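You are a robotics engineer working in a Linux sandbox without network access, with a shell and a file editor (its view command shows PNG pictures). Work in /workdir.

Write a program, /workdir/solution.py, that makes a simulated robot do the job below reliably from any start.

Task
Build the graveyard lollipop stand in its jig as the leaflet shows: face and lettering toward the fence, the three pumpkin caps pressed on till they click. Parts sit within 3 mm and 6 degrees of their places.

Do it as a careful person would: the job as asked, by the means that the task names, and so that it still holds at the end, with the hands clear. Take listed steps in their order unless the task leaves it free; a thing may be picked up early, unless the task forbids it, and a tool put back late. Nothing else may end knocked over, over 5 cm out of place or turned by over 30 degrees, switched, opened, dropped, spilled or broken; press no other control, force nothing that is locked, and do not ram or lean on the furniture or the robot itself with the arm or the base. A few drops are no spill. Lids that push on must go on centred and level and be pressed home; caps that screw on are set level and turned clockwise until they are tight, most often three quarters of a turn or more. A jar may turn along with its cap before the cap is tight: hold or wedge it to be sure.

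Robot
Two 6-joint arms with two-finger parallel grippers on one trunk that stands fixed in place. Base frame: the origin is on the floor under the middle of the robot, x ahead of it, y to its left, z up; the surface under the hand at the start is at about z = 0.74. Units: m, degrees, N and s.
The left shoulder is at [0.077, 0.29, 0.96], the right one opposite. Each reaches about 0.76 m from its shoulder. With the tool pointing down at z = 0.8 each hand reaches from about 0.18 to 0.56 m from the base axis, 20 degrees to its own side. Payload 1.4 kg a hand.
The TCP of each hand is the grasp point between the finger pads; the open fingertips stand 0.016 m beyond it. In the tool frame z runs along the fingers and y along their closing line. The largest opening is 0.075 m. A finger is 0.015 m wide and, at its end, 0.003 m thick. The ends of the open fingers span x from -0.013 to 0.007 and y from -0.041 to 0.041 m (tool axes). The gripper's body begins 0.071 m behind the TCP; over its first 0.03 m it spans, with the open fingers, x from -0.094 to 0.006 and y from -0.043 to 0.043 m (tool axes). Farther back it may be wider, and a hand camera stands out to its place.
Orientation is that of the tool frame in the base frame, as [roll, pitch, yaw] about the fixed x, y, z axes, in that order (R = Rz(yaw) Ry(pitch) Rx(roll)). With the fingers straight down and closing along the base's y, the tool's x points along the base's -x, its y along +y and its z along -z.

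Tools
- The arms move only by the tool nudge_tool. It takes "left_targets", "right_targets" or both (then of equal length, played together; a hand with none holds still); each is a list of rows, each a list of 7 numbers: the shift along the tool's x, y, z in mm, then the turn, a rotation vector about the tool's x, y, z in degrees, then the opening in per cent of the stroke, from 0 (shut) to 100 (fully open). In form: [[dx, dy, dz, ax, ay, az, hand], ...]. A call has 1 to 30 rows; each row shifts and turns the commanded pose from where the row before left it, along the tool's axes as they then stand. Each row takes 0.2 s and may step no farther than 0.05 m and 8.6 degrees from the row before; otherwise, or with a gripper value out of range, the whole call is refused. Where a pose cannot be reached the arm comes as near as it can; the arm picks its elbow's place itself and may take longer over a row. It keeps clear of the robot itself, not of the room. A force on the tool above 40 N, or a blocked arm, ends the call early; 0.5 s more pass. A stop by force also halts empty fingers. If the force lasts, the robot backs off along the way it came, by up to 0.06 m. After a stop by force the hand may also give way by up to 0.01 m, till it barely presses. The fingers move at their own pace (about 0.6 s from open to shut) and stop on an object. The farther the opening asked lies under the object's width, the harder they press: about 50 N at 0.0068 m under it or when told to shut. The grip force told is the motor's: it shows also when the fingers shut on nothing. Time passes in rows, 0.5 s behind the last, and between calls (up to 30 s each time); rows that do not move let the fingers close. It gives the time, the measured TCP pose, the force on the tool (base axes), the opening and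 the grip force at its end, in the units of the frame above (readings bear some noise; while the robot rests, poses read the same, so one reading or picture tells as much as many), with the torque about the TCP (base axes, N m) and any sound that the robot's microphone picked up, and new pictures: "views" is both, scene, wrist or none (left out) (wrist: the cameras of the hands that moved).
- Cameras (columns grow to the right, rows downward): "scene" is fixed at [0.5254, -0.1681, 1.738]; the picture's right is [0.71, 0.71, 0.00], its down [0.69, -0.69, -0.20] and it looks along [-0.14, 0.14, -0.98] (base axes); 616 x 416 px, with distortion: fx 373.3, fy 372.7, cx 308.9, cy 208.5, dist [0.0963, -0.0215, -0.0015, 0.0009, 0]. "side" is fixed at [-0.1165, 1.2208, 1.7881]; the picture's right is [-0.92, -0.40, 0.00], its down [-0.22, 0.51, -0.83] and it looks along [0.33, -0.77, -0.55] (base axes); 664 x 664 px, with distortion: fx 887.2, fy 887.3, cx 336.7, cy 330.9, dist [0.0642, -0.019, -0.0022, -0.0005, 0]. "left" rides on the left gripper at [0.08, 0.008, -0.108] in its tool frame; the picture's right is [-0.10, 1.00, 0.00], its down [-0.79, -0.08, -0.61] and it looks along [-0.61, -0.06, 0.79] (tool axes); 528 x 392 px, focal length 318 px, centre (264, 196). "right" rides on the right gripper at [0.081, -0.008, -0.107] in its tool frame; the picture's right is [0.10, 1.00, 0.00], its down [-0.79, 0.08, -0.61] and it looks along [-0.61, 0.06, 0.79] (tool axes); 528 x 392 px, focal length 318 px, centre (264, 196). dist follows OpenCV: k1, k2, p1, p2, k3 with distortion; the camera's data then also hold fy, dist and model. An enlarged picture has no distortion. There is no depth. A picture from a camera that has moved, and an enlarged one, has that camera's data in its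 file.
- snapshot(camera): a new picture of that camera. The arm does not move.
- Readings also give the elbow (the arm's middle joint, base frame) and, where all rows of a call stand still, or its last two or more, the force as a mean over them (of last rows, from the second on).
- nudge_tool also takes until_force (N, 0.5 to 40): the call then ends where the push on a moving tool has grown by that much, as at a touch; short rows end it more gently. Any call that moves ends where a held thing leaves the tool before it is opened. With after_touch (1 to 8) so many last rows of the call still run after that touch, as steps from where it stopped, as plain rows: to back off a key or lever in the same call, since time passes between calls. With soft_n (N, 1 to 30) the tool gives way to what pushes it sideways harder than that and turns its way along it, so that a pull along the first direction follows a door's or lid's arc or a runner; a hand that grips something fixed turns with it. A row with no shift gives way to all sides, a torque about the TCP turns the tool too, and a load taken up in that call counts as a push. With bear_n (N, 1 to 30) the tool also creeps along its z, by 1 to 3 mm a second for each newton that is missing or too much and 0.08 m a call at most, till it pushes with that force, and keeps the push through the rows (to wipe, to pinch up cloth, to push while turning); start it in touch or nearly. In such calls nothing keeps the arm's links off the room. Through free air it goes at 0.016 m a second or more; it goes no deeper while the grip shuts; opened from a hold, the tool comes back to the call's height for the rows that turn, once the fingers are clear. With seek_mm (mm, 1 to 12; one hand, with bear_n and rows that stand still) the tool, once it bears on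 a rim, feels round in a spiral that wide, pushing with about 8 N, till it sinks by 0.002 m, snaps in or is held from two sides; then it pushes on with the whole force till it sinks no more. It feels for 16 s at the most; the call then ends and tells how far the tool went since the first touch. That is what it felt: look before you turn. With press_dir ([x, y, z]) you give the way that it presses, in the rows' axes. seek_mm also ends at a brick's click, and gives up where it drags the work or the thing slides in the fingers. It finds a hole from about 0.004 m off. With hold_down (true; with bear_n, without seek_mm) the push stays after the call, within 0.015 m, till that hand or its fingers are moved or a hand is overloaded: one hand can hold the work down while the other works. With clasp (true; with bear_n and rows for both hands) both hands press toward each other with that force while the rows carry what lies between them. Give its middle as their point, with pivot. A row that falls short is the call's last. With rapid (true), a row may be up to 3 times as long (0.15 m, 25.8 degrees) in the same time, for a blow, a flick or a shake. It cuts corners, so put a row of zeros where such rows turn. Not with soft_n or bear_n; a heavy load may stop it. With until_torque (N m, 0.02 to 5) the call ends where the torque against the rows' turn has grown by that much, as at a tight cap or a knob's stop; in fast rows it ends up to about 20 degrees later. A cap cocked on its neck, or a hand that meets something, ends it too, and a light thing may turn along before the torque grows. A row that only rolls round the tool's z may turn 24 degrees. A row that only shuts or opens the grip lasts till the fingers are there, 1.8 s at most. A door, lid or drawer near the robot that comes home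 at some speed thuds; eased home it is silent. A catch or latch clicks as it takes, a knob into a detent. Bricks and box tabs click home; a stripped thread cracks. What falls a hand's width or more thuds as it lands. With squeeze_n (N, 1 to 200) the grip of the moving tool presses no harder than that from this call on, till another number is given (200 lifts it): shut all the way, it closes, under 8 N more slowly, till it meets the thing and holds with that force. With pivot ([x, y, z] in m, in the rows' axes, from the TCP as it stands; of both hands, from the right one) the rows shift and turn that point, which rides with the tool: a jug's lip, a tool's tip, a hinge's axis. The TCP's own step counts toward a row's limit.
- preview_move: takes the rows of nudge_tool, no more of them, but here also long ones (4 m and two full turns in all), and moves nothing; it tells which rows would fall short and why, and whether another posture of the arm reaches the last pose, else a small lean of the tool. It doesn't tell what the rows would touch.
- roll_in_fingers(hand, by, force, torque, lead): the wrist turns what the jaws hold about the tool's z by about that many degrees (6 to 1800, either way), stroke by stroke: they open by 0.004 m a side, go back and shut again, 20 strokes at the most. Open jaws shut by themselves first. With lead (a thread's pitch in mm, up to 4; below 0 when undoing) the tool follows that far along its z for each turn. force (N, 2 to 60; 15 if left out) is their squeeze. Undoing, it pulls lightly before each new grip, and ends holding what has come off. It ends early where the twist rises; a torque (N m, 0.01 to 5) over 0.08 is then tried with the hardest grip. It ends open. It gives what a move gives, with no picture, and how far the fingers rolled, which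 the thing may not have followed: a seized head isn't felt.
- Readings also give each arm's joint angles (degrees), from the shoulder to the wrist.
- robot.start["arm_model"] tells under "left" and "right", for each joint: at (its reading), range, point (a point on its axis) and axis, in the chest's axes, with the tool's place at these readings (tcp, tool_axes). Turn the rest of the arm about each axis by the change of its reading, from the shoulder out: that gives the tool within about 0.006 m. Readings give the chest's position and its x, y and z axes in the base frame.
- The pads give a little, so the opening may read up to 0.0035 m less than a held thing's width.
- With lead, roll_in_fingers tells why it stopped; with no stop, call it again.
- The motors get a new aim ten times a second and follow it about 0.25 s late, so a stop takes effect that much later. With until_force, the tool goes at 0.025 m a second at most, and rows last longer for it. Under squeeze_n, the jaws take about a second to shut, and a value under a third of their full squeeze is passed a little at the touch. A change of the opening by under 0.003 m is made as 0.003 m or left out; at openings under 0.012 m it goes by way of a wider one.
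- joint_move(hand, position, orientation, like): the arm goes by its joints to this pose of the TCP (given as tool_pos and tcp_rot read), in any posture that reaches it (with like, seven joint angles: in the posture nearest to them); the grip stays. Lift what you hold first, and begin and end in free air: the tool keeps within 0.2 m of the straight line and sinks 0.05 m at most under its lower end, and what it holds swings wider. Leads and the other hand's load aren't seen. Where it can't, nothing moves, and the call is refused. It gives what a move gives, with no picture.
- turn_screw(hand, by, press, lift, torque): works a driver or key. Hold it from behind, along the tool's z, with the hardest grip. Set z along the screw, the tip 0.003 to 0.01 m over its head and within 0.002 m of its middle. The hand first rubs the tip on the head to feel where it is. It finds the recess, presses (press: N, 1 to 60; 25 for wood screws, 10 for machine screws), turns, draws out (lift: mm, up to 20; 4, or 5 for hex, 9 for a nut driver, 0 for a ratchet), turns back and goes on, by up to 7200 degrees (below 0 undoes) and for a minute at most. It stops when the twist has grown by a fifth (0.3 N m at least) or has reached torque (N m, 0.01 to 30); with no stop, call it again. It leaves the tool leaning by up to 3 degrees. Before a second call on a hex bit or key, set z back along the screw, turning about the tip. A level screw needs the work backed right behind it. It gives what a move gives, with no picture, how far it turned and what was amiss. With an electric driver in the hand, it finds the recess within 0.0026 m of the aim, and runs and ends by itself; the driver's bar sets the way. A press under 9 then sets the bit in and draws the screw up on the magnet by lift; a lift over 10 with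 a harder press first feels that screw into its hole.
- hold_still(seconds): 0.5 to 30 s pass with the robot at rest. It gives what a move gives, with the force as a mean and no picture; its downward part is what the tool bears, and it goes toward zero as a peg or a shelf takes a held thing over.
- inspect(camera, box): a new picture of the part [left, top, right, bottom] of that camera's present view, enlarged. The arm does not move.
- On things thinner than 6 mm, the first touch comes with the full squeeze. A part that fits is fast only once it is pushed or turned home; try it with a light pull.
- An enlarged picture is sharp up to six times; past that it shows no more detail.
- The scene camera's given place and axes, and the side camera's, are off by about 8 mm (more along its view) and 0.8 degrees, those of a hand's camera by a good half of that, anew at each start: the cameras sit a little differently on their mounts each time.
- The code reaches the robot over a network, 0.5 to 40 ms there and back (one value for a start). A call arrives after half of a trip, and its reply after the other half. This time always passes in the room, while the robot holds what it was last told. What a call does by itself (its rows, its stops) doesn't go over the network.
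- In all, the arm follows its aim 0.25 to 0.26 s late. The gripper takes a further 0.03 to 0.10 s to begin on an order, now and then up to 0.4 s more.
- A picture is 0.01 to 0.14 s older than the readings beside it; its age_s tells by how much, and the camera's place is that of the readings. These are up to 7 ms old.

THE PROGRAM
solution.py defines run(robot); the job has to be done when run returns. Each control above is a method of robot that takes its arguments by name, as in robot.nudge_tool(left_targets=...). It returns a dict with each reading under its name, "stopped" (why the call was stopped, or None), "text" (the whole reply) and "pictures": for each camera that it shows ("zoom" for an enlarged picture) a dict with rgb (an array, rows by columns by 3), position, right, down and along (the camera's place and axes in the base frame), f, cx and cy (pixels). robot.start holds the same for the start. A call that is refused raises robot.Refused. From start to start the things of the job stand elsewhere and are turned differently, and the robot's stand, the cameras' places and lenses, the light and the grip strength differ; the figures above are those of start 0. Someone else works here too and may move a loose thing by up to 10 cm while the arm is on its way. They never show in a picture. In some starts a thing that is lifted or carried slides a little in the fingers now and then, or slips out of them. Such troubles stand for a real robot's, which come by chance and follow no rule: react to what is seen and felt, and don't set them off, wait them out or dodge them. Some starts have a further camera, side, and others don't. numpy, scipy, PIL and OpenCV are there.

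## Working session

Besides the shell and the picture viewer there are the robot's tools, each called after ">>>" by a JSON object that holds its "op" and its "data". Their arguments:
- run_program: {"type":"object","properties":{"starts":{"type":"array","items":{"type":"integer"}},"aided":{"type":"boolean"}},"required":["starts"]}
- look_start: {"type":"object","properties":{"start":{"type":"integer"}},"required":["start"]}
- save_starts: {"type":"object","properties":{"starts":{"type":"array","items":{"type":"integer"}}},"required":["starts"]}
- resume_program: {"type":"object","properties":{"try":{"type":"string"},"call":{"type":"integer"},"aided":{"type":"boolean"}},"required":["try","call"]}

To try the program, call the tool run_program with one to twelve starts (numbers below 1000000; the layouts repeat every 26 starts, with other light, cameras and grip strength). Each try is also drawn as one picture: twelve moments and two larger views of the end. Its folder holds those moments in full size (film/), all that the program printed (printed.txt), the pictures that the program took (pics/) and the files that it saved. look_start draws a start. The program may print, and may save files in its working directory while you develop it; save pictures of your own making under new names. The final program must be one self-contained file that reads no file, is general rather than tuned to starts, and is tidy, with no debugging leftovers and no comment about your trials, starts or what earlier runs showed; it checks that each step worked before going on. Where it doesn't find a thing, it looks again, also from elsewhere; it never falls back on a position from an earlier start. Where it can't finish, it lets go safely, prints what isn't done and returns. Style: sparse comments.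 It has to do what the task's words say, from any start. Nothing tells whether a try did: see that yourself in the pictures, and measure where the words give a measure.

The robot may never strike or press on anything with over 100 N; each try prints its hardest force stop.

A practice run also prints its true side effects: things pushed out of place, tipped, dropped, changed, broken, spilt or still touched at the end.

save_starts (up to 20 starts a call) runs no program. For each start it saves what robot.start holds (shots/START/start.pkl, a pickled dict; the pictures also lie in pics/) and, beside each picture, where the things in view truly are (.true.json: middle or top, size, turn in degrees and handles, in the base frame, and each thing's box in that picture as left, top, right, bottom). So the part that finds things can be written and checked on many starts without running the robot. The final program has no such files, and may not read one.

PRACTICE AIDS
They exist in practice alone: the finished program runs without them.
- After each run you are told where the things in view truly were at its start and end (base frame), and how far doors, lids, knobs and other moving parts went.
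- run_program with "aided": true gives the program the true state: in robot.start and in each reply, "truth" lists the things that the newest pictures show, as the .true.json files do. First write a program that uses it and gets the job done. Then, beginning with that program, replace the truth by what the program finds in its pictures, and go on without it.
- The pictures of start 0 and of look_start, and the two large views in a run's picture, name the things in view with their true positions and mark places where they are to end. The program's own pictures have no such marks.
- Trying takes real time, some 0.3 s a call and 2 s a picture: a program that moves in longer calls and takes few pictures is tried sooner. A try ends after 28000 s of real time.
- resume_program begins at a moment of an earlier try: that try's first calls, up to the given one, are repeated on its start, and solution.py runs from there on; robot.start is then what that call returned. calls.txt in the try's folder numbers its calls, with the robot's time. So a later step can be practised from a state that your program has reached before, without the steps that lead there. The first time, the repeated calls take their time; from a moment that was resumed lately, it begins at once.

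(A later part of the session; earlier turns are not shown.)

```bash
cd /workdir && cat src/30_vision.py src/40_room.py
```

```text
# ------------------------------------------------------------------ vision

# Per material: log(r/g), log(b/g), their tolerances, and the range of log brightness.
COLOURS = {
    'green': (-0.42, -0.68, 0.14, 0.25, 3.2, 5.3),
    'bark': (0.40, -0.28, 0.22, 0.25, 2.3, 4.3),
    'white': (0.15, -0.18, 0.12, 0.17, 4.2, 6.0),
    'stone': (0.14, -0.10, 0.12, 0.17, 3.6, 5.2),
    'stick': (0.15, -0.18, 0.12, 0.17, 4.4, 6.0),
    'wood': (0.36, -0.58, 0.14, 0.22, 3.8, 5.5),
    'black': (0.12, -0.10, 0.14, 0.20, 0.0, 4.2),
    'orange': (0.90, -0.85, 0.20, 0.35, 3.6, 5.2),
    'yellow': (0.42, -1.60, 0.18, 0.50, 3.5, 5.5),
    'purple': (0.90, 1.00, 0.50, 0.50, 2.5, 5.0),
    'red': (1.90, -0.05, 0.55, 0.35, 3.0, 5.2),
}
BASE_RGB = np.array([62.0, 97.0, 46.0])


def likeness(logs, material):
    red, blue, red_tol, blue_tol, dark, bright = COLOURS[material]
    r, g, b = logs[..., 0], logs[..., 1], logs[..., 2]
    level = (r + g + b) / 3
    off = (np.maximum(dark - level, 0) + np.maximum(level - bright, 0)) / 0.15
    return np.exp(-0.5 * (((r - g - red) / red_tol) ** 2 + ((b - g - blue) / blue_tol) ** 2 + off ** 2))


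def sample(image, uv):
    uv = (uv - 0.5).astype(np.float32)
    return cv2.remap(image, uv[..., 0], uv[..., 1], cv2.INTER_LINEAR, borderMode=cv2.BORDER_REPLICATE)


class Eye:
    """A camera at one moment; all its pictures share the pose."""

    def __init__(self, guess, balance=1.0):
        self.guess, self.balance = guess, balance

    @property
    def pose(self):
        return self.guess.pose


class View:
    def __init__(self, picture, eye):
        self.eye, self.f = eye, picture['f']
        self.centre = np.array([picture['cx'], picture['cy']])
        self.size = np.array(picture['rgb'].shape[1::-1])
        self.picture, self.raw = picture, picture['rgb']
        self.rgb = cv2.GaussianBlur((self.raw * eye.balance).astype(np.float32), (0, 0), 0.8)
        self.logs = np.log(self.rgb + 8)
        self.maps = {}

    def pixels(self, local):
        return self.centre + self.f * local[..., :2] / np.maximum(local[..., 2:], 1e-3)

    def project(self, X):
        return self.pixels(apply(inv(self.eye.pose), X))

    def ground(self, uv, z):
        """Where the rays through these pixels meet the level z."""
        ray = np.concatenate([(uv - self.centre) / self.f, np.ones(np.shape(uv)[:-1] + (1,))], -1)
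        ray = ray @ self.eye.pose[:3, :3].T
        return self.eye.pose[:3, 3] + ray * (z - self.eye.pose[2, 3]) / ray[..., 2:]

    def shows(self, uv, margin=3):
        return ((uv > margin) & (uv < self.size - margin)).all(-1)

    def colour(self, material, blur=0):
        if (material, blur) not in self.maps:
            self.maps[material, blur] = (cv2.GaussianBlur(self.colour(material), (0, 0), blur) if blur
                                         else likeness(self.logs, material))
        return self.maps[material, blur]

    def contrast(self, blur):
        """Edge strength in eight directions, widened by blur."""
        if blur not in self.maps:
            if blur:
                width = np.ones((2 * int(blur / 2) + 1,) * 2, np.uint8)
                layers = [cv2.GaussianBlur(cv2.dilate(m, width), (0, 0), 0.7 * blur) for m in self.contrast(0)]
            else:
                smooth = cv2.GaussianBlur(np.log(self.rgb + 20), (0, 0), 1.0)
                gx, gy = (cv2.Sobel(smooth, cv2.CV_32F, i, 1 - i) / 8 for i in (1, 0))
                xx, xy, yy = (gx * gx).sum(2), (gx * gy).sum(2), (gy * gy).sum(2)
                power = xx + yy + 1e-9
                layers = []
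                for a in np.arange(8) * np.pi / 8:
                    share = (xx * np.cos(a) ** 2 + xy * np.sin(2 * a) + yy * np.sin(a) ** 2) / power
                    layers.append((share ** 6 * power / (power + 0.06 ** 2)).astype(np.float32))
            self.maps[blur] = np.array(layers)
        return self.maps[blur]


def hidden(origin, X, blockers):
    """Which of the points X lie behind one of the (shape, pose) blockers."""
    out = np.zeros(len(X), bool)
    length = norm(X - origin, axis=1)
    rays = unit(X - origin)
    for shape, pose in blockers:
        to = apply(pose, shape.middle) - origin
        near = ~out & (norm(np.cross(rays, to), axis=1) < shape.radius) & (norm(to) - shape.radius < length)
        if near.any():
            depth = shape.cast(apply(inv(pose), origin), rays[near] @ pose[:3, :3])[0]
            out[near] = depth < length[near] - 1.5 * MM
    return out


RIM, FOLD, MARK = range(3)


class Outline:
    """Points along the edges that a shape shows in a view, with normals that point outward."""

    def __init__(self, shape, pose, view, blockers=(), count=350, margin=-3):
        local = inv(view.eye.pose) @ pose
        origin = inv(local)[:3, 3]
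        E, marks = shape.edges, shape.marks
        front1, front2 = (((origin - E[:, :3]) * E[:, k:k + 3]).sum(1) > 0 for k in (6, 9))
        E = E[(front1 != front2) | (front1 & ((E[:, 6:9] * E[:, 9:12]).sum(1) < 0.5))]
        marks = marks[(unit(origin - marks[:, :3]) * marks[:, 6:]).sum(1) > 0.15]
        a, b = np.vstack([E[:, :3], marks[:, :3]]), np.vstack([E[:, 3:6], marks[:, 3:6]])
        away = np.vstack([E[:, 6:9] + E[:, 9:12], np.cross(marks[:, 3:6] - marks[:, :3], marks[:, 6:])])
        piece = np.r_[E[:, 12], np.full(len(marks), -1)].astype(int)

        ua, ub = view.pixels(apply(local, a)), view.pixels(apply(local, b))
        length = np.minimum(norm(ub - ua, axis=1), 3000)
        ends = np.cumsum(length)
        spots = np.arange(1.0, ends[-1], 2.0)
        k = np.searchsorted(ends, spots)
        X = b[k] + (a[k] - b[k]) * ((ends[k] - spots) / length[k])[:, None]
        Y = apply(local, X)
        keep = np.flatnonzero(view.shows(view.pixels(Y), -margin) & (Y[:, 2] > 0.03))
        keep = keep[::max(1, len(keep) // (2 * count))]
        k, X, Y = k[keep], X[keep], Y[keep]
        side = unit(np.cross(X - origin, b[k] - a[k]))
        side *= np.where((side * away[k]).sum(1) < 0, -1, 1)[:, None]
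        pixel = Y[:, 2:] / view.f

        mark = piece[k] < 0
        inner, inner_piece, inner_normal = shape.cast(origin, X - 0.02 * MM * side - origin)
        outer, outer_piece, outer_normal = shape.cast(origin, X + 0.3 * pixel * side - origin)
        seen = np.isfinite(inner) & (inner > 1 - 0.5 * MM / Y[:, 2])
        material = shape.materials[np.where(mark, inner_piece, piece[k])]
        rim = ~np.isfinite(outer) | (shape.materials[outer_piece] != material)
        fold = (inner_normal * outer_normal).sum(1) < 0.6
        keep = np.flatnonzero(seen & (mark | rim | fold))
        keep = keep[~hidden(view.eye.pose[:3, 3], apply(pose, X[keep]), blockers)]
        self.X, self.material = X[keep], material[keep]
        self.kind = np.where(mark, MARK, np.where(rim, RIM, FOLD))[keep]
        self.uv = view.pixels(Y[keep])
        self.normal = unit((side[keep] @ local[:3, :3].T)[:, :2])
        self.view = view

    def __len__(self):
        return len(self.X)

    def score(self, poses, blur):
        """How well the picture agrees with the outline at each pose, summed over its points."""
        view = self.view
        pick = np.arange(0, len(self), max(1, len(self) // 100))
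        local = (inv(view.eye.pose) @ poses).astype(np.float32)
        uv = view.pixels(self.X[pick].astype(np.float32) @ local[:, :3, :3].transpose(0, 2, 1) + local[:, None, :3, 3])
        shown = view.shows(uv, 1)
        n = self.normal[pick]
        turn = np.round(np.arctan2(n[:, 1], n[:, 0]) * 8 / np.pi).astype(int) % 8
        ij = np.clip(uv, 0, view.size - 1).astype(int)
        total = view.contrast(blur)[turn, ij[..., 1], ij[..., 0]]
        inward = -n * np.where(self.kind[pick] == MARK, -1, 1)[:, None] * (1.5 + blur)
        for material in set(self.material[pick]):
            of = self.material[pick] == material
            colour = view.colour(material, 0.6 * blur)
            total[:, of] += 0.7 * sample(colour, uv[:, of] + inward[of])
            total[:, of] -= 0.5 * sample(colour, uv[:, of] - inward[of]) * (self.kind[pick][of] != FOLD)
        return np.average(np.where(shown, total, 0.35), 1, np.where(self.kind[pick] == FOLD, 0.5, 1)) * len(self)

    def match(self, reach):
        """Offset along each normal to the likeliest edge within reach (pixels), and its strength."""
        view, gap = self.view, 8
        steps = np.arange(-2 * np.ceil(reach) - gap, 2 * np.ceil(reach) + gap + 1) / 2
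        uv = self.uv[:, None] + steps[:, None] * self.normal[:, None]
        rgb = sample(view.rgb, uv)
        mid, inside, outside = slice(gap, -gap), slice(gap - 5, -gap - 5), slice(gap + 5, 5 - gap)
        rise = rgb[:, gap + 2:2 - gap] - rgb[:, gap - 2:-gap - 2]
        slope = norm(rise, axis=2)
        level = norm(rise / (rgb[:, mid] + 20), axis=2)
        strength = level ** 2 / (level ** 2 + 0.13 ** 2)
        for material in set(self.material):
            of = self.material == material
            like = likeness(np.log(rgb[of] + 8), material)
            kind = self.kind[of, None]
            dark = np.where(rise[of, :, 1] > 0, 1.0, 0.6 if material == 'black' else 0.0)
            strength[of] *= np.where(kind == MARK, dark * (0.25 + 0.75 * like[:, outside]),
                                     np.where(kind == RIM, (0.4 + 0.6 * like[:, inside]) * (1 - 0.4 * like[:, outside]),
                                              0.6 * (0.3 + 0.7 * np.minimum(like[:, inside], like[:, outside]))))
        peak = np.zeros(slope.shape, bool)
        peak[:, 1:-1] = (slope[:, 1:-1] >= slope[:, :-2]) & (slope[:, 1:-1] > slope[:, 2:])
        strength *= peak & view.shows(uv[:, mid], 2) & (np.abs(steps[mid]) <= reach)
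        j = np.clip((strength * np.exp(-(steps[mid] / reach) ** 2)).argmax(1), 1, slope.shape[1] - 2)
        i = np.arange(len(j))
        bend = np.minimum(slope[i, j - 1] - 2 * slope[i, j] + slope[i, j + 1], -1e-6)
        return steps[mid][j] + np.clip(0.25 * (slope[i, j - 1] - slope[i, j + 1]) / bend, -0.5, 0.5), strength[i, j]

    def jacobian(self, pose):
        """Change of each point's place along its normal with a small motion of the shape."""
        X = apply(pose, self.X)
        eye = self.view.eye.pose
        Y = apply(inv(eye), X)
        g = np.c_[self.normal, -(self.normal * Y[:, :2]).sum(1) / Y[:, 2]] * self.view.f / Y[:, 2:] @ eye[:3, :3].T
        return np.c_[g, np.cross(X, g)]


def search(shape, guess, views, blockers=(), particles=1500):
    """Coarse match by annealed sampling; returns the best z of the guess."""
    outlines = [Outline(shape, guess.pose, view, blockers, 150, 60) for view in views]
    outlines = [o for o in outlines if len(o) > 5]
    if not outlines:
        return np.zeros(6)
    J = np.vstack([o.jacobian(guess.pose) for o in outlines]) @ guess.gain()
    seen = J.T @ J / len(J)
    blurs = [b for b in (12, 6, 3) if b < 0.8 * np.sqrt(np.trace(seen))] + [1.5]
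    count = sum(map(len, outlines))
    z = 1.3 * RNG.standard_normal((particles, 6))
    z[0] = 0
    for blur in np.repeat(blurs, 3):
        poses = guess.at(z)
        score = sum(o.score(poses, blur) for o in outlines) / count - 0.004 * (z * z).sum(1)
        best = z[np.argsort(-score)[:particles // 40]]
        jitter = np.linalg.cholesky(np.linalg.inv(seen / (0.5 * blur) ** 2 + 6 * np.eye(6)))
        steps = RNG.standard_normal((20 * len(best), 6)) @ jitter.T * RNG.uniform(0.3, 1.2, (20 * len(best), 1))
        z = np.vstack([best, np.repeat(best, 20, 0) + steps])
    return z[0]


class Fit:
    """Pose of a shape from picture edges; the poses of the eyes give way as far as they are uncertain."""

    def __init__(self, shape, guess, views, blockers=(), start=None):
        eyes = list(dict.fromkeys(view.eye for view in views))
        z = np.zeros((1 + len(eyes), 6))
        z[0] = search(shape, guess, views, blockers) if start is None else start
        cov = np.eye(z.size)
        self.support, self.points = 0.0, 0
        for reach in (7.0, 6.0, 5.0, 3.5, 2.5, 2.0):
            found = []
            for view in views:
                k = 1 + eyes.index(view.eye)
                pose = view.eye.pose @ inv(view.eye.guess.at(z[k])) @ guess.at(z[0])
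                outline = Outline(shape, pose, view, blockers)
                if len(outline):
                    J = outline.jacobian(pose)
                    A = np.zeros((len(J), z.size))
                    A[:, :6], A[:, 6 * k:6 * k + 6] = J @ guess.gain(), -J @ view.eye.guess.gain()
                    found.append((A, *outline.match(reach), outline.kind != FOLD))
            if not found:
                self.support, self.points = 0.0, 0
                break
            A, offset, strength, firm = map(np.concatenate, zip(*found))
            step = np.zeros(z.size)
            for scale in np.geomspace(reach / 2, max(0.6, reach / 5), 6):
                weight = strength / (1 + ((offset - A @ step) / scale) ** 2) ** 2 / (1 + scale) ** 2
                cov = np.linalg.inv(A.T @ (A * weight[:, None]) + np.eye(z.size))
                step = cov @ (A.T @ (weight * offset) - z.ravel())
            z += step.reshape(z.shape)
            agree = (np.abs(offset - A @ step) < 1.3) * np.minimum(strength / 0.3, 1)
            self.points = int(firm.sum())
            self.support = float(agree[firm].sum() / max(self.points, 1))
        self.z = z[0]
        self.eyes = {eye: eye.guess.at(moved) for eye, moved in zip(eyes, z[1:])}
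        self.guess = guess.narrowed(z[0], cov[:6, :6])
        self.pose = self.guess.pose


def sight(eye, shape, pose, views, blockers=(), least=0.55):
    """Corrects the eye's pose by a shape of known pose. Returns the fit, or None if it is poor."""
    prior = eye.guess
    stand_in = Guess(pose, about=prior.about)
    stand_in.root = prior.root
    eye.guess = Guess(prior.pose)
    fit = Fit(shape, stand_in, views, blockers)
    if fit.support < least or fit.points < 30:
        eye.guess = prior
        return None
    eye.guess = Guess(pose @ inv(fit.pose) @ prior.pose, about=prior.about)
    eye.guess.root = fit.guess.root
    return fit


# --------------------------------------------------------------- clearance

FAR = 0.025
WIDE = 0.075


class Thing:
    def __init__(self, kind, pose, shape=None):
        self.kind, self.pose, self.shape = kind, pose, shape or SHAPES[kind]
        self.placed = False


def fixture(pose, x, y, z):
    return Thing('fixture', pose, Shape([('wood', block(x, y, z))]))


def hand_spheres():
    """Rows of x, y, z, radius, and the side to which the sphere moves as the hand opens."""
    rows = []
    for z in (14.5, 11.5, 7.5, 2.5, -4, -11, -19, -29, -41, -56):
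        r = np.interp(-z, (-16, 0, 13, 40, 56), (1.5, 3.25, 4.75, 9.5, 13.5))
        back = np.interp(-z, (-16, 32, 53), (-6, -50, -94))
        rows += [(x, side * r, z, r, side * 500) for x in np.linspace(back + r, 6 - r, 5) for side in (-1, 1)]
    rows += [(x, y, -78, 14, 0) for x in np.linspace(-85, -3, 5) for y in np.linspace(-34, 34, 4)]
    rows += [(-44, 0, z, 33, 0) for z in (-112, -140, -168, -196)]
    rows += [(x, 0, -122, 12, 0) for x in (-5, 10, 25, 40, 55, 70)]
    rows += [(87, y, -119, 17, 0) for y in (-9, 9)]
    return np.array(rows) * MM


HAND = hand_spheres()
LIMBS = [np.array(rows) * MM for rows in (
    [(0, 0, z, 45) for z in (100, 180, 264)],
    [(-60, 0, z, 40) for z in (20, 75, 130, 185)],
    [(0, 0, 0, 45), (0, 0, 74, 38), (-40, 0, 74, 38), (-68, 0, 74, 38)])]
RADII = np.concatenate([HAND[:, 3]] + [limb[:, 3] for limb in LIMBS])


def hand_at(tool, opening):
    return apply(tool, HAND[:, :3] + np.asarray(opening)[..., None, None] * HAND[:, 4:] * (0, 1, 0))


def arm_at(hand, q, opening):
    *frames, tool = links(hand, q)
    return np.concatenate([hand_at(tool, opening)] + [apply(M, limb[:, :3]) for M, limb in zip(frames, LIMBS)], -2)


def gap_to_things(X, radii, things):
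    """Least gap between each set of spheres and the things, up to FAR."""
    gap = np.full(len(X), FAR)
    if not len(X):
        return gap
    flat = X.reshape(-1, 3).astype(np.float32)
    tree = cKDTree(flat, balanced_tree=False, compact_nodes=False, leafsize=64)
    for thing in things:
        shape = thing.shape
        near = np.array(tree.query_ball_point(apply(thing.pose, shape.middle), shape.radius + radii.max() + FAR), int)
        local = apply(inv(thing.pose), flat[near].reshape(-1, 3))
        row, r = near // X.shape[1], radii[near % X.shape[1]]
        close = outside(local, shape.low, shape.high) - r < np.maximum(gap[row], 0)
        np.minimum.at(gap, row[close], shape.distance(local[close]) - r[close])
    return gap


def gap_to_spheres(X, radii, Y, other_radii):
    """Least gap between each set of spheres and the spheres Y."""
    gap = np.empty(len(X))
    for i in range(0, len(X), 40):
        A = X[i:i + 40]
        squares = (A * A).sum(-1)[..., None] + (Y * Y).sum(-1) - 2 * A @ Y.T
        gap[i:i + 40] = ((np.sqrt(np.maximum(squares, 0)) - other_radii).min(-1) - radii).min(-1)
    return gap


def gap_to_room(X, radii, things):
    return np.minimum(gap_to_things(X, radii, things), (X[..., 2] - radii).min(-1) - TABLE_Z + 2 * MM)


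def shaded(origin, X, Y, radii):
    """Which of the points X lie behind one of the spheres Y, seen from origin."""
    rays, to = unit(X - origin), Y - origin
    along = rays @ to.T
    return (((to * to).sum(1) - along ** 2 < radii ** 2) & (along > 0)
            & (along < norm(X - origin, axis=1)[:, None])).any(1)
```

```bash
cd /workdir && cat src/50_rig.py src/55_calibrate.py src/60_bench.py
```

```text
# ------------------------------------------------------------------- robot

# Unknowns of an arm: joint zeros, sag under load, shift and turn of its camera.
ARM_SPREAD = np.r_[1.2, 1.2, 1.2, 1.5, 1.5, 3.0, 0, 0.04, 0.12, 0.2, 0, 0, [4 * MM] * 3, [0.45 * DEG] * 3]
BASE_SPREAD = np.array([0.02, 0.02, 1.5])
PLAY = 0.07
LEVER = np.array([0.5, 0.5, 0.4, 0.25, 0.2, 0.1]) * DEG
PARKED = np.array([-5.0, -25, 110, 80, 90, 0])


def true_joints(read, errors):
    return read + errors[..., :6] + errors[..., 6:12] * gravity(read)


def camera_pose(picture):
    axes = np.array([picture['right'], picture['down'], picture['along']]).T
    return frame(Rotation.from_matrix(axes).as_matrix(), picture['position'])


class Arm:
    def __init__(self, hand):
        self.hand = hand
        self.errors = np.zeros(len(ARM_SPREAD))
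        self.balance = np.ones(3)
        self.opening = WIDE
        self.held = self.grip = self.aim = None

    def note(self, reply):
        def value(name):
            return np.array(reply[f'{self.hand}_{name}'], float)

        self.reading = frame(Rotation.from_euler('xyz', value('tcp_rot'), degrees=True).as_matrix(), value('tool_pos'))
        self.read = inverse(self.hand, self.reading)
        if not self.read[2] > STRAIGHT + 4:
            self.read = np.delete(value('joint angles'), 2)
        self.width, self.force = float(value('grip_width')), value('ft_force')
        if self.held:
            self.held.pose = self.pose @ self.grip

    @property
    def q(self):
        return true_joints(self.read, self.errors)

    @property
    def pose(self):
        return forward(self.hand, self.q)

    @property
    def lens(self):
        return LENS[self.hand] @ motion(self.errors[12:])

    def as_read(self, q):
        read = 2 * q - true_joints(q, self.errors)
        return read + q - true_joints(read, self.errors)

    def strain(self, q):
        """Cost of postures: it grows toward the joints' limits and is infinite past them."""
        read = self.as_read(q)
        room = np.minimum(read - Q_LOW, Q_HIGH - read)
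        room[..., 2] = np.minimum(room[..., 2], (read[..., 2] - STRAIGHT - 7) / 2.5)
        room = np.nan_to_num(room, nan=-1)
        return np.where(room.min(-1) > 0, np.exp(-np.abs(room) / 4).sum(-1), np.inf)

    def spheres(self, q=None, opening=None):
        """Centres and radii of the spheres round the arm and what it holds."""
        q = self.q if q is None else q
        X, radii = arm_at(self.hand, q, self.width if opening is None else opening), RADII
        if self.held:
            skin = SKINS[self.held.kind]
            X = np.concatenate([X, apply(forward(self.hand, q) @ self.grip, skin)], -2)
            radii = np.r_[radii, np.full(len(skin), MM)]
        return X, radii

    def blockers(self):
        half = shift(y=self.width / 2)
        return [(FINGER, self.pose @ half), (FINGER, self.pose @ np.diag([1, -1, 1, 1]) @ half), (PALM, self.pose)]


SKINS = {kind: shape.skin() for kind, shape in SHAPES.items()}


class Rig:
    """Both arms, their calibration against the base, and the things round them."""

    def __init__(self, robot):
        self.robot = robot
        self.arms = [Arm(hand) for hand in SIDE]
        self.note(robot.start)
        for arm in self.arms:
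            arm.aim = arm.reading
        self.things = [fixture(np.eye(4), (-130, 160), (-445, 445), (790, 854)),
                       fixture(np.eye(4), (-130, 10), (-50, 50), (850, 1800))]
        self.base = None
        self.sightings = []
        self.z = np.zeros(3 + 2 * len(ARM_SPREAD))
        self.root = np.eye(len(self.z))

    def note(self, reply):
        for arm in self.arms:
            arm.note(reply)
        return reply

    def other(self, arm):
        return self.arms[arm is self.arms[0]]

    def loose(self, *but):
        """The things that no hand holds."""
        return [thing for thing in self.things if thing not in (*but, *(arm.held for arm in self.arms))]

    # Calibration

    def unknowns(self, z, arm):
        n = len(ARM_SPREAD)
        x, y, turn = np.moveaxis(z[..., :3] * BASE_SPREAD, -1, 0)
        first = 3 + n * self.arms.index(arm)
        return shift(x, y) @ self.first_base @ rz(turn), z[..., first:first + n] * ARM_SPREAD

    def camera_on_base(self, z, arm, read):
        base, errors = self.unknowns(z, arm)
        return inv(base) @ forward(arm.hand, true_joints(read, errors)) @ LENS[arm.hand] @ motion(errors[..., 12:])

    def sensitivity(self, arm, read):
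        """Change of the camera's pose, in its own axes, with the unknowns and with the joints' play."""
        back = inv(self.camera_on_base(self.z, arm, read))
        by_z = twist(back @ self.camera_on_base(self.z + 0.01 * np.eye(len(self.z)), arm, read)).T / 0.01
        return by_z, twist(back @ self.camera_on_base(self.z, arm, read + PLAY * np.eye(6))).T

    def eye(self, arm):
        by_z, by_play = self.sensitivity(arm, arm.read)
        A = np.c_[1.5 * by_z @ self.root, 1.5 * by_play, np.diag([0.5 * MM] * 3 + [0.1 * DEG] * 3)]
        pose = arm.pose @ arm.lens
        guess = Guess(pose, about=pose)
        guess.root = np.linalg.cholesky(A @ A.T)
        return Eye(guess, arm.balance)

    def learn(self, arm, eye):
        """Refits the unknowns with one more sighting of the base."""
        A = np.c_[adjoint(inv(eye.pose)) @ eye.guess.gain(), self.sensitivity(arm, arm.read)[1]]
        whiten = np.linalg.inv(np.linalg.cholesky(A @ A.T + np.diag([0.2 * MM] * 3 + [0.03 * DEG] * 3) ** 2))
        self.sightings.append((arm, arm.read, inv(eye.pose) @ self.base.pose, whiten))
        for _ in range(3):
            H, g = np.eye(len(self.z)), -self.z
            for seer, read, back, whiten in self.sightings:
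                off = whiten @ twist(back @ self.camera_on_base(self.z, seer, read))
                J = whiten @ self.sensitivity(seer, read)[0]
                weight = 1 / np.sqrt(1 + (off @ off / 20) ** 2)
                H, g = H + weight * J.T @ J, g - weight * J.T @ off
            self.z = self.z + np.linalg.solve(H, g)
        self.root = np.linalg.cholesky(np.linalg.inv(H))
        for each in self.arms:
            self.base.pose, each.errors = self.unknowns(self.z, each)

    # Pictures

    def blockers(self, *but):
        return ([(thing.shape, thing.pose) for thing in self.things if thing not in but and thing.kind != 'fixture']
                + [blocker for arm in self.arms for blocker in arm.blockers()])

    def look(self, arm):
        self.note(self.robot.hold_still(seconds=0.5))
        return View(self.robot.snapshot(camera=arm.hand)['pictures'][arm.hand], self.eye(arm))

    def enlarge(self, camera, view, X, most=4.0):
        """An enlarged picture of the part of a view that shows the points X, or None."""
        uv = view.project(X)
        uv = uv[view.shows(uv, 0)]
        if not len(uv):
            return None
        size = view.size * max(((uv.max(0) - uv.min(0) + 16) / view.size).max(), 1 / most)
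        if size[0] > 0.8 * view.size[0]:
            return None
        corner = np.clip((uv.max(0) + uv.min(0) - size) / 2, 0, view.size - size)
        box = [int(v) for v in (*corner, *(corner + size))]
        return View(self.robot.inspect(camera=camera, box=box)['pictures']['zoom'], view.eye)

    # Motion

    def clearance(self, arm, q, opening=None, things=None, apart=0.012):
        X, radii = arm.spheres(q, opening)
        return np.minimum(gap_to_room(X, radii, self.loose() if things is None else things),
                          gap_to_spheres(X, radii, *self.other(arm).spheres()) - apart)

    def send(self, arm, aims, keep=False, **options):
        """Plays commanded poses; keep leaves the command where it is sent, as when pressing."""
        rows = twist(inv(np.concatenate([arm.aim[None], aims[:-1]])) @ aims) / np.repeat([MM, DEG], 3)
        rows = np.c_[rows, np.full(len(rows), 100 * arm.opening / WIDE)]
        for i in range(0, len(rows), 30):
            reply = self.note(self.robot.nudge_tool(**{arm.hand + '_targets': rows[i:i + 30].tolist()}, **options))
            if reply['stopped']:
                break
        arm.aim = aims[-1] if keep and not reply['stopped'] else arm.reading
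        return reply

    def follow(self, arm, path, rest=2, **options):
        path = np.vstack([path] + [path[-1]] * rest)
        return self.send(arm, forward(arm.hand, arm.as_read(path)), **options)

    def line(self, arm, pose, step=0.012, **options):
        """Moves the tool straight to the pose."""
        start = forward(arm.hand, true_joints(inverse(arm.hand, arm.aim), arm.errors))
        start = arm.pose if np.isnan(start).any() else start
        way = twist(inv(start) @ pose)
        count = int(max(norm(way[:3]) / step, norm(way[3:]) / DEG / 4)) + 1
        path = inverse(arm.hand, between(start, pose, count))
        if np.isnan(path).any():
            raise Trouble('out of reach')
        return self.follow(arm, path, **options)

    def miss(self, arm, pose):
        off = twist(inv(arm.pose) @ pose)
        return norm(off[:3]) + 0.05 * norm(off[3:])

    def settle(self, arm, pose, within=1.0 * MM, tries=3, **options):
        for _ in range(tries):
            if self.miss(arm, pose) < within:
                break
            self.line(arm, pose, **options)

    def set_opening(self, arm, opening, **options):
        arm.opening = float(np.clip(opening, 0, WIDE))
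        return self.send(arm, np.array([arm.aim] * 3), keep=True, **options)

    def route(self, arm, goal):
        """Joint waypoints of a free way to the goal, or None."""
        ends = np.array([arm.q, goal])
        opening = arm.width if arm.held else max(arm.width, arm.opening)
        tools = forward(arm.hand, ends)
        offsets = [shift(z=h) @ tools for h in (0.03, 0.07, 0.13)] + [tools @ shift(z=-d) for d in (0.04, 0.09)]
        nodes = np.vstack([inverse(arm.hand, M) for M in offsets]
                          + [ends - (0, a, b, 0, 0, 0) for a, b in ((8, 0), (18, 0), (25, -15), (40, -25))])
        blend = RNG.uniform(0, 1, (30, 1))
        high = blend * ends[0] + (1 - blend) * ends[1] + RNG.normal((0, -25, 10, 0, 0, 0), (15, 15, 15, 15, 15, 30), (30, 6))
        nodes = np.vstack([nodes, high, PARKED])
        nodes = nodes[np.isfinite(arm.strain(nodes))]
        nodes = np.vstack([ends, nodes[self.clearance(arm, nodes, opening) > 0.004]])
        at_ends = self.clearance(arm, ends, opening)
        length = norm((nodes[:, None] - nodes) * LEVER, axis=2) + 0.03
        free = set()
        for _ in range(150):
            before = dijkstra(length, indices=0, return_predecessors=True)[1]
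            if before[1] < 0:
                return None
            way = [1]
            while way[0]:
                way.insert(0, before[way[0]])
            for i, j in zip(way, way[1:]):
                if (i, j) not in free:
                    q = np.linspace(nodes[i], nodes[j], int(length[i, j] / 0.008))
                    need = (at_ends + 0.15 * norm((q[:, None] - ends) * LEVER, axis=2)).min(1)
                    if (self.clearance(arm, q, opening) < np.minimum(need, 0.015) - 1.5 * MM).any():
                        length[i, j] = length[j, i] = np.inf
                        break
                    free.add((i, j))
            else:
                return nodes[way]
        return None

    def move(self, arm, goal):
        """Takes the arm to joint angles by a free way, parking the other arm if it is in the way."""
        other = self.other(arm)
        crowded = gap_to_spheres(*arm.spheres(goal[None]), *other.spheres())[0] < 0.012
        way = None if crowded else self.route(arm, goal)
        if way is None and norm((other.q - PARKED) * LEVER) > 0.02:
            self.travel(other, self.route(other, PARKED))
            way = self.route(arm, goal)
        self.travel(arm, way)

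    def travel(self, arm, way):
        if way is None:
            raise Trouble('no free way for the arm')
        path = []
        for a, b in zip(way, way[1:]):
            tools = forward(arm.hand, np.linspace(a, b, 21))
            steps = twist(inv(tools[:-1]) @ tools[1:])
            count = int(20 * max(norm(steps[:, :3], axis=1).max() / 0.03, norm(steps[:, 3:], axis=1).max() / DEG / 7)) + 2
            share = np.linspace(0, 1, count + 1)[1:, None]
            path += [a + (b - a) * share, b[None]]
        reply = self.follow(arm, np.vstack(path), rest=1)
        if reply['stopped']:
            raise Trouble(f"stopped on the way: {reply['stopped']}")
        if self.miss(arm, forward(arm.hand, way[-1])) > 0.025:
            raise Trouble('the arm fell short')

    def park(self, arm):
        if norm((arm.q - PARKED) * LEVER) > 0.02:
            self.move(arm, PARKED)

    def vantages(self, arm, point, distances, count=600, tilts=(-15, 60), lift=0.25):
        """Random postures from which the hand's camera has the point in view, clear of the fingers."""
        toward = point - mount(arm.hand)
        yaw = np.arctan2(toward[1], toward[0]) / DEG + RNG.uniform(-90, 90, count)
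        tools = tool_pose(yaw, RNG.uniform(*tilts, count), RNG.uniform(-110, 110, count) * RNG.uniform(0, 1, count) ** 0.5)
        spot = unit(np.array([0, -lift, 1])) * RNG.uniform(*distances, (count, 1))
        tools[:, :3, 3] = point - (tools @ arm.lens @ frame(None, spot))[:, :3, 3]
        q = inverse(arm.hand, tools)
        return q[arm.strain(q) < 0.6]


# ------------------------------------------------------------- calibration

def straightened(picture):
    K = np.array([[picture['f'], 0, picture['cx'] - 0.5], [0, picture.get('fy', picture['f']), picture['cy'] - 0.5], [0, 0, 1]])
    square = K.copy()
    square[1, 1] = picture['f']
    return dict(picture, rgb=cv2.undistort(picture['rgb'], K, np.array(picture.get('dist', np.zeros(5))), None, square))


def greenish(rgb):
    logs = np.log(cv2.GaussianBlur(rgb, (0, 0), 1.0) + 8.0)
    return (logs[..., 1] - logs[..., 0] > 0.03) & (logs[..., 1] - logs[..., 2] > 0.2)


def find_base(picture):
    """The base's pose in a scene picture and that camera's colour balance, or None."""
    pose = camera_pose(picture)
    count, labels, stats, _ = cv2.connectedComponentsWithStats(greenish(picture['rgb']).astype(np.uint8))
    best = None
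    for k in 1 + np.argsort(-stats[1:, cv2.CC_STAT_AREA])[:6]:
        balance = BASE_RGB / np.median(picture['rgb'][labels == k], 0)
        view = View(picture, Eye(Guess(pose), balance))
        X = view.ground(np.argwhere(labels == k)[:, ::-1] + 0.5, BASE_Z)
        middle, sides, turn = cv2.minAreaRect(X[:, :2].astype(np.float32))
        if not (0.09 < min(sides) < 0.2 and 0.15 < max(sides) < 0.32):
            continue
        turn = (turn + 90 * (sides[0] > sides[1]) + 90) % 180 - 90
        fit = Fit(SHAPES['base'], Guess(shift(*middle, BASE_Z) @ rz(turn), (15, 15, 10), (0.5, 0.5, 4)), [view])
        if fit.support > (best[0] if best else 0.55):
            best = fit.support, shift(*fit.pose[:2, 3], BASE_Z) @ rz(heading(fit.pose)), balance
    return best and best[1:]


def next_vantage(rig, arm, first):
    """The view of the base that tells most about the unknowns."""
    q = rig.vantages(arm, rig.base.pose[:3, 3], (0.3, 0.38) if first else (0.2, 0.34), 3000, (-20, 50), 0.1)
    local = apply(inv(forward(arm.hand, q) @ arm.lens), apply(rig.base.pose, SKINS['base']))
    framed = (np.abs(local[..., :2] / local[..., 2:]) < (0.75, 0.55)).all(-1).mean(1)
    q = q[framed > (0.9 if first else 0.75)][:300]
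    q = q[rig.clearance(arm, q) > 0.015][:40]
    noise = np.array([1 * MM] * 3 + [0.2 * DEG] * 3)[:, None]
    gains = []
    for each in q:
        A = rig.sensitivity(arm, arm.as_read(each))[0] @ rig.root / noise
        gains.append(np.linalg.slogdet(np.eye(6) + A @ A.T)[1] - 1.0 * norm((each - arm.q) * LEVER))
    if not gains:
        raise Trouble('no view of the base')
    return q[np.argmax(gains)]


def calibrate(rig, arm, wanted=12):
    seen = 0
    for _ in range(2 * wanted):
        rig.move(arm, next_vantage(rig, arm, seen < 2))
        view = rig.look(arm)
        green = greenish(view.raw)
        if seen < 3 and green.mean() > 0.05:
            arm.balance = BASE_RGB / np.median(view.raw[green], 0)
        root = view.eye.guess.root
        view.eye.guess.root = np.linalg.cholesky(root @ root.T + np.diag([4 * MM] * 3 + [1 * DEG] * 3) ** 2)
        view = View(view.picture, Eye(view.eye.guess, arm.balance))
        if sight(view.eye, rig.base.shape, rig.base.pose, [view], arm.blockers(), 0.7):
            rig.learn(arm, view.eye)
            seen += 1
            if seen == wanted:
                return
    raise Trouble(f'the {arm.hand} camera does not make out the base')


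# ------------------------------------------------------------------- bench

RACK_Z = 0.760
STICK_DEPTH = 18
RACK_PLACES = {'round': (0, -40), 'pointed': (0, 40), 'cross': (69, -40), 'ghost': (69, 40), 'pegged': (139, 0), 'forked': (206, 0)}
LEAFLET = Shape([('white', block((0, 3), (-210, 210), (0, 304)))])


def steps():
    """The leaflet's order: kind, pose on the base, and how far above it the way in begins."""
    def at(place, z=0):
        return shift(place[0] * MM, place[1] * MM, z * MM)

    yield 'pegged', at(SLOTS['pegged']), 0.015
    yield 'forked', at(SLOTS['pegged']) @ rz(90), 0.128
    for kind, place in STICK_HOLES.items():
        yield kind, at(place, -STICK_DEPTH), STICK_DEPTH * MM
    for kind in ('ghost', 'round', 'pointed', 'cross'):
        yield kind, at(SLOTS[kind]), 0.015
    for place in POST_HOLES:
        yield 'post', at(place), 0.014
    yield 'rail', at(POST_HOLES[1], 22), 0.020
    for place in POST_HOLES:
        yield 'cap', at(place, 31), 0.011


def surroundings(base):
    """The jig, the wall and the neighbouring bench space."""
    return [fixture(base, (-84, 84), (-144, 144), (-30, -10)), fixture(base, (-500, 500), (-520, -420), (-30, 900)),
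            fixture(base, (-160, 400), (372, 800), (-30, 50)), fixture(base, (150, 500), (395, 800), (-30, 320))]
```

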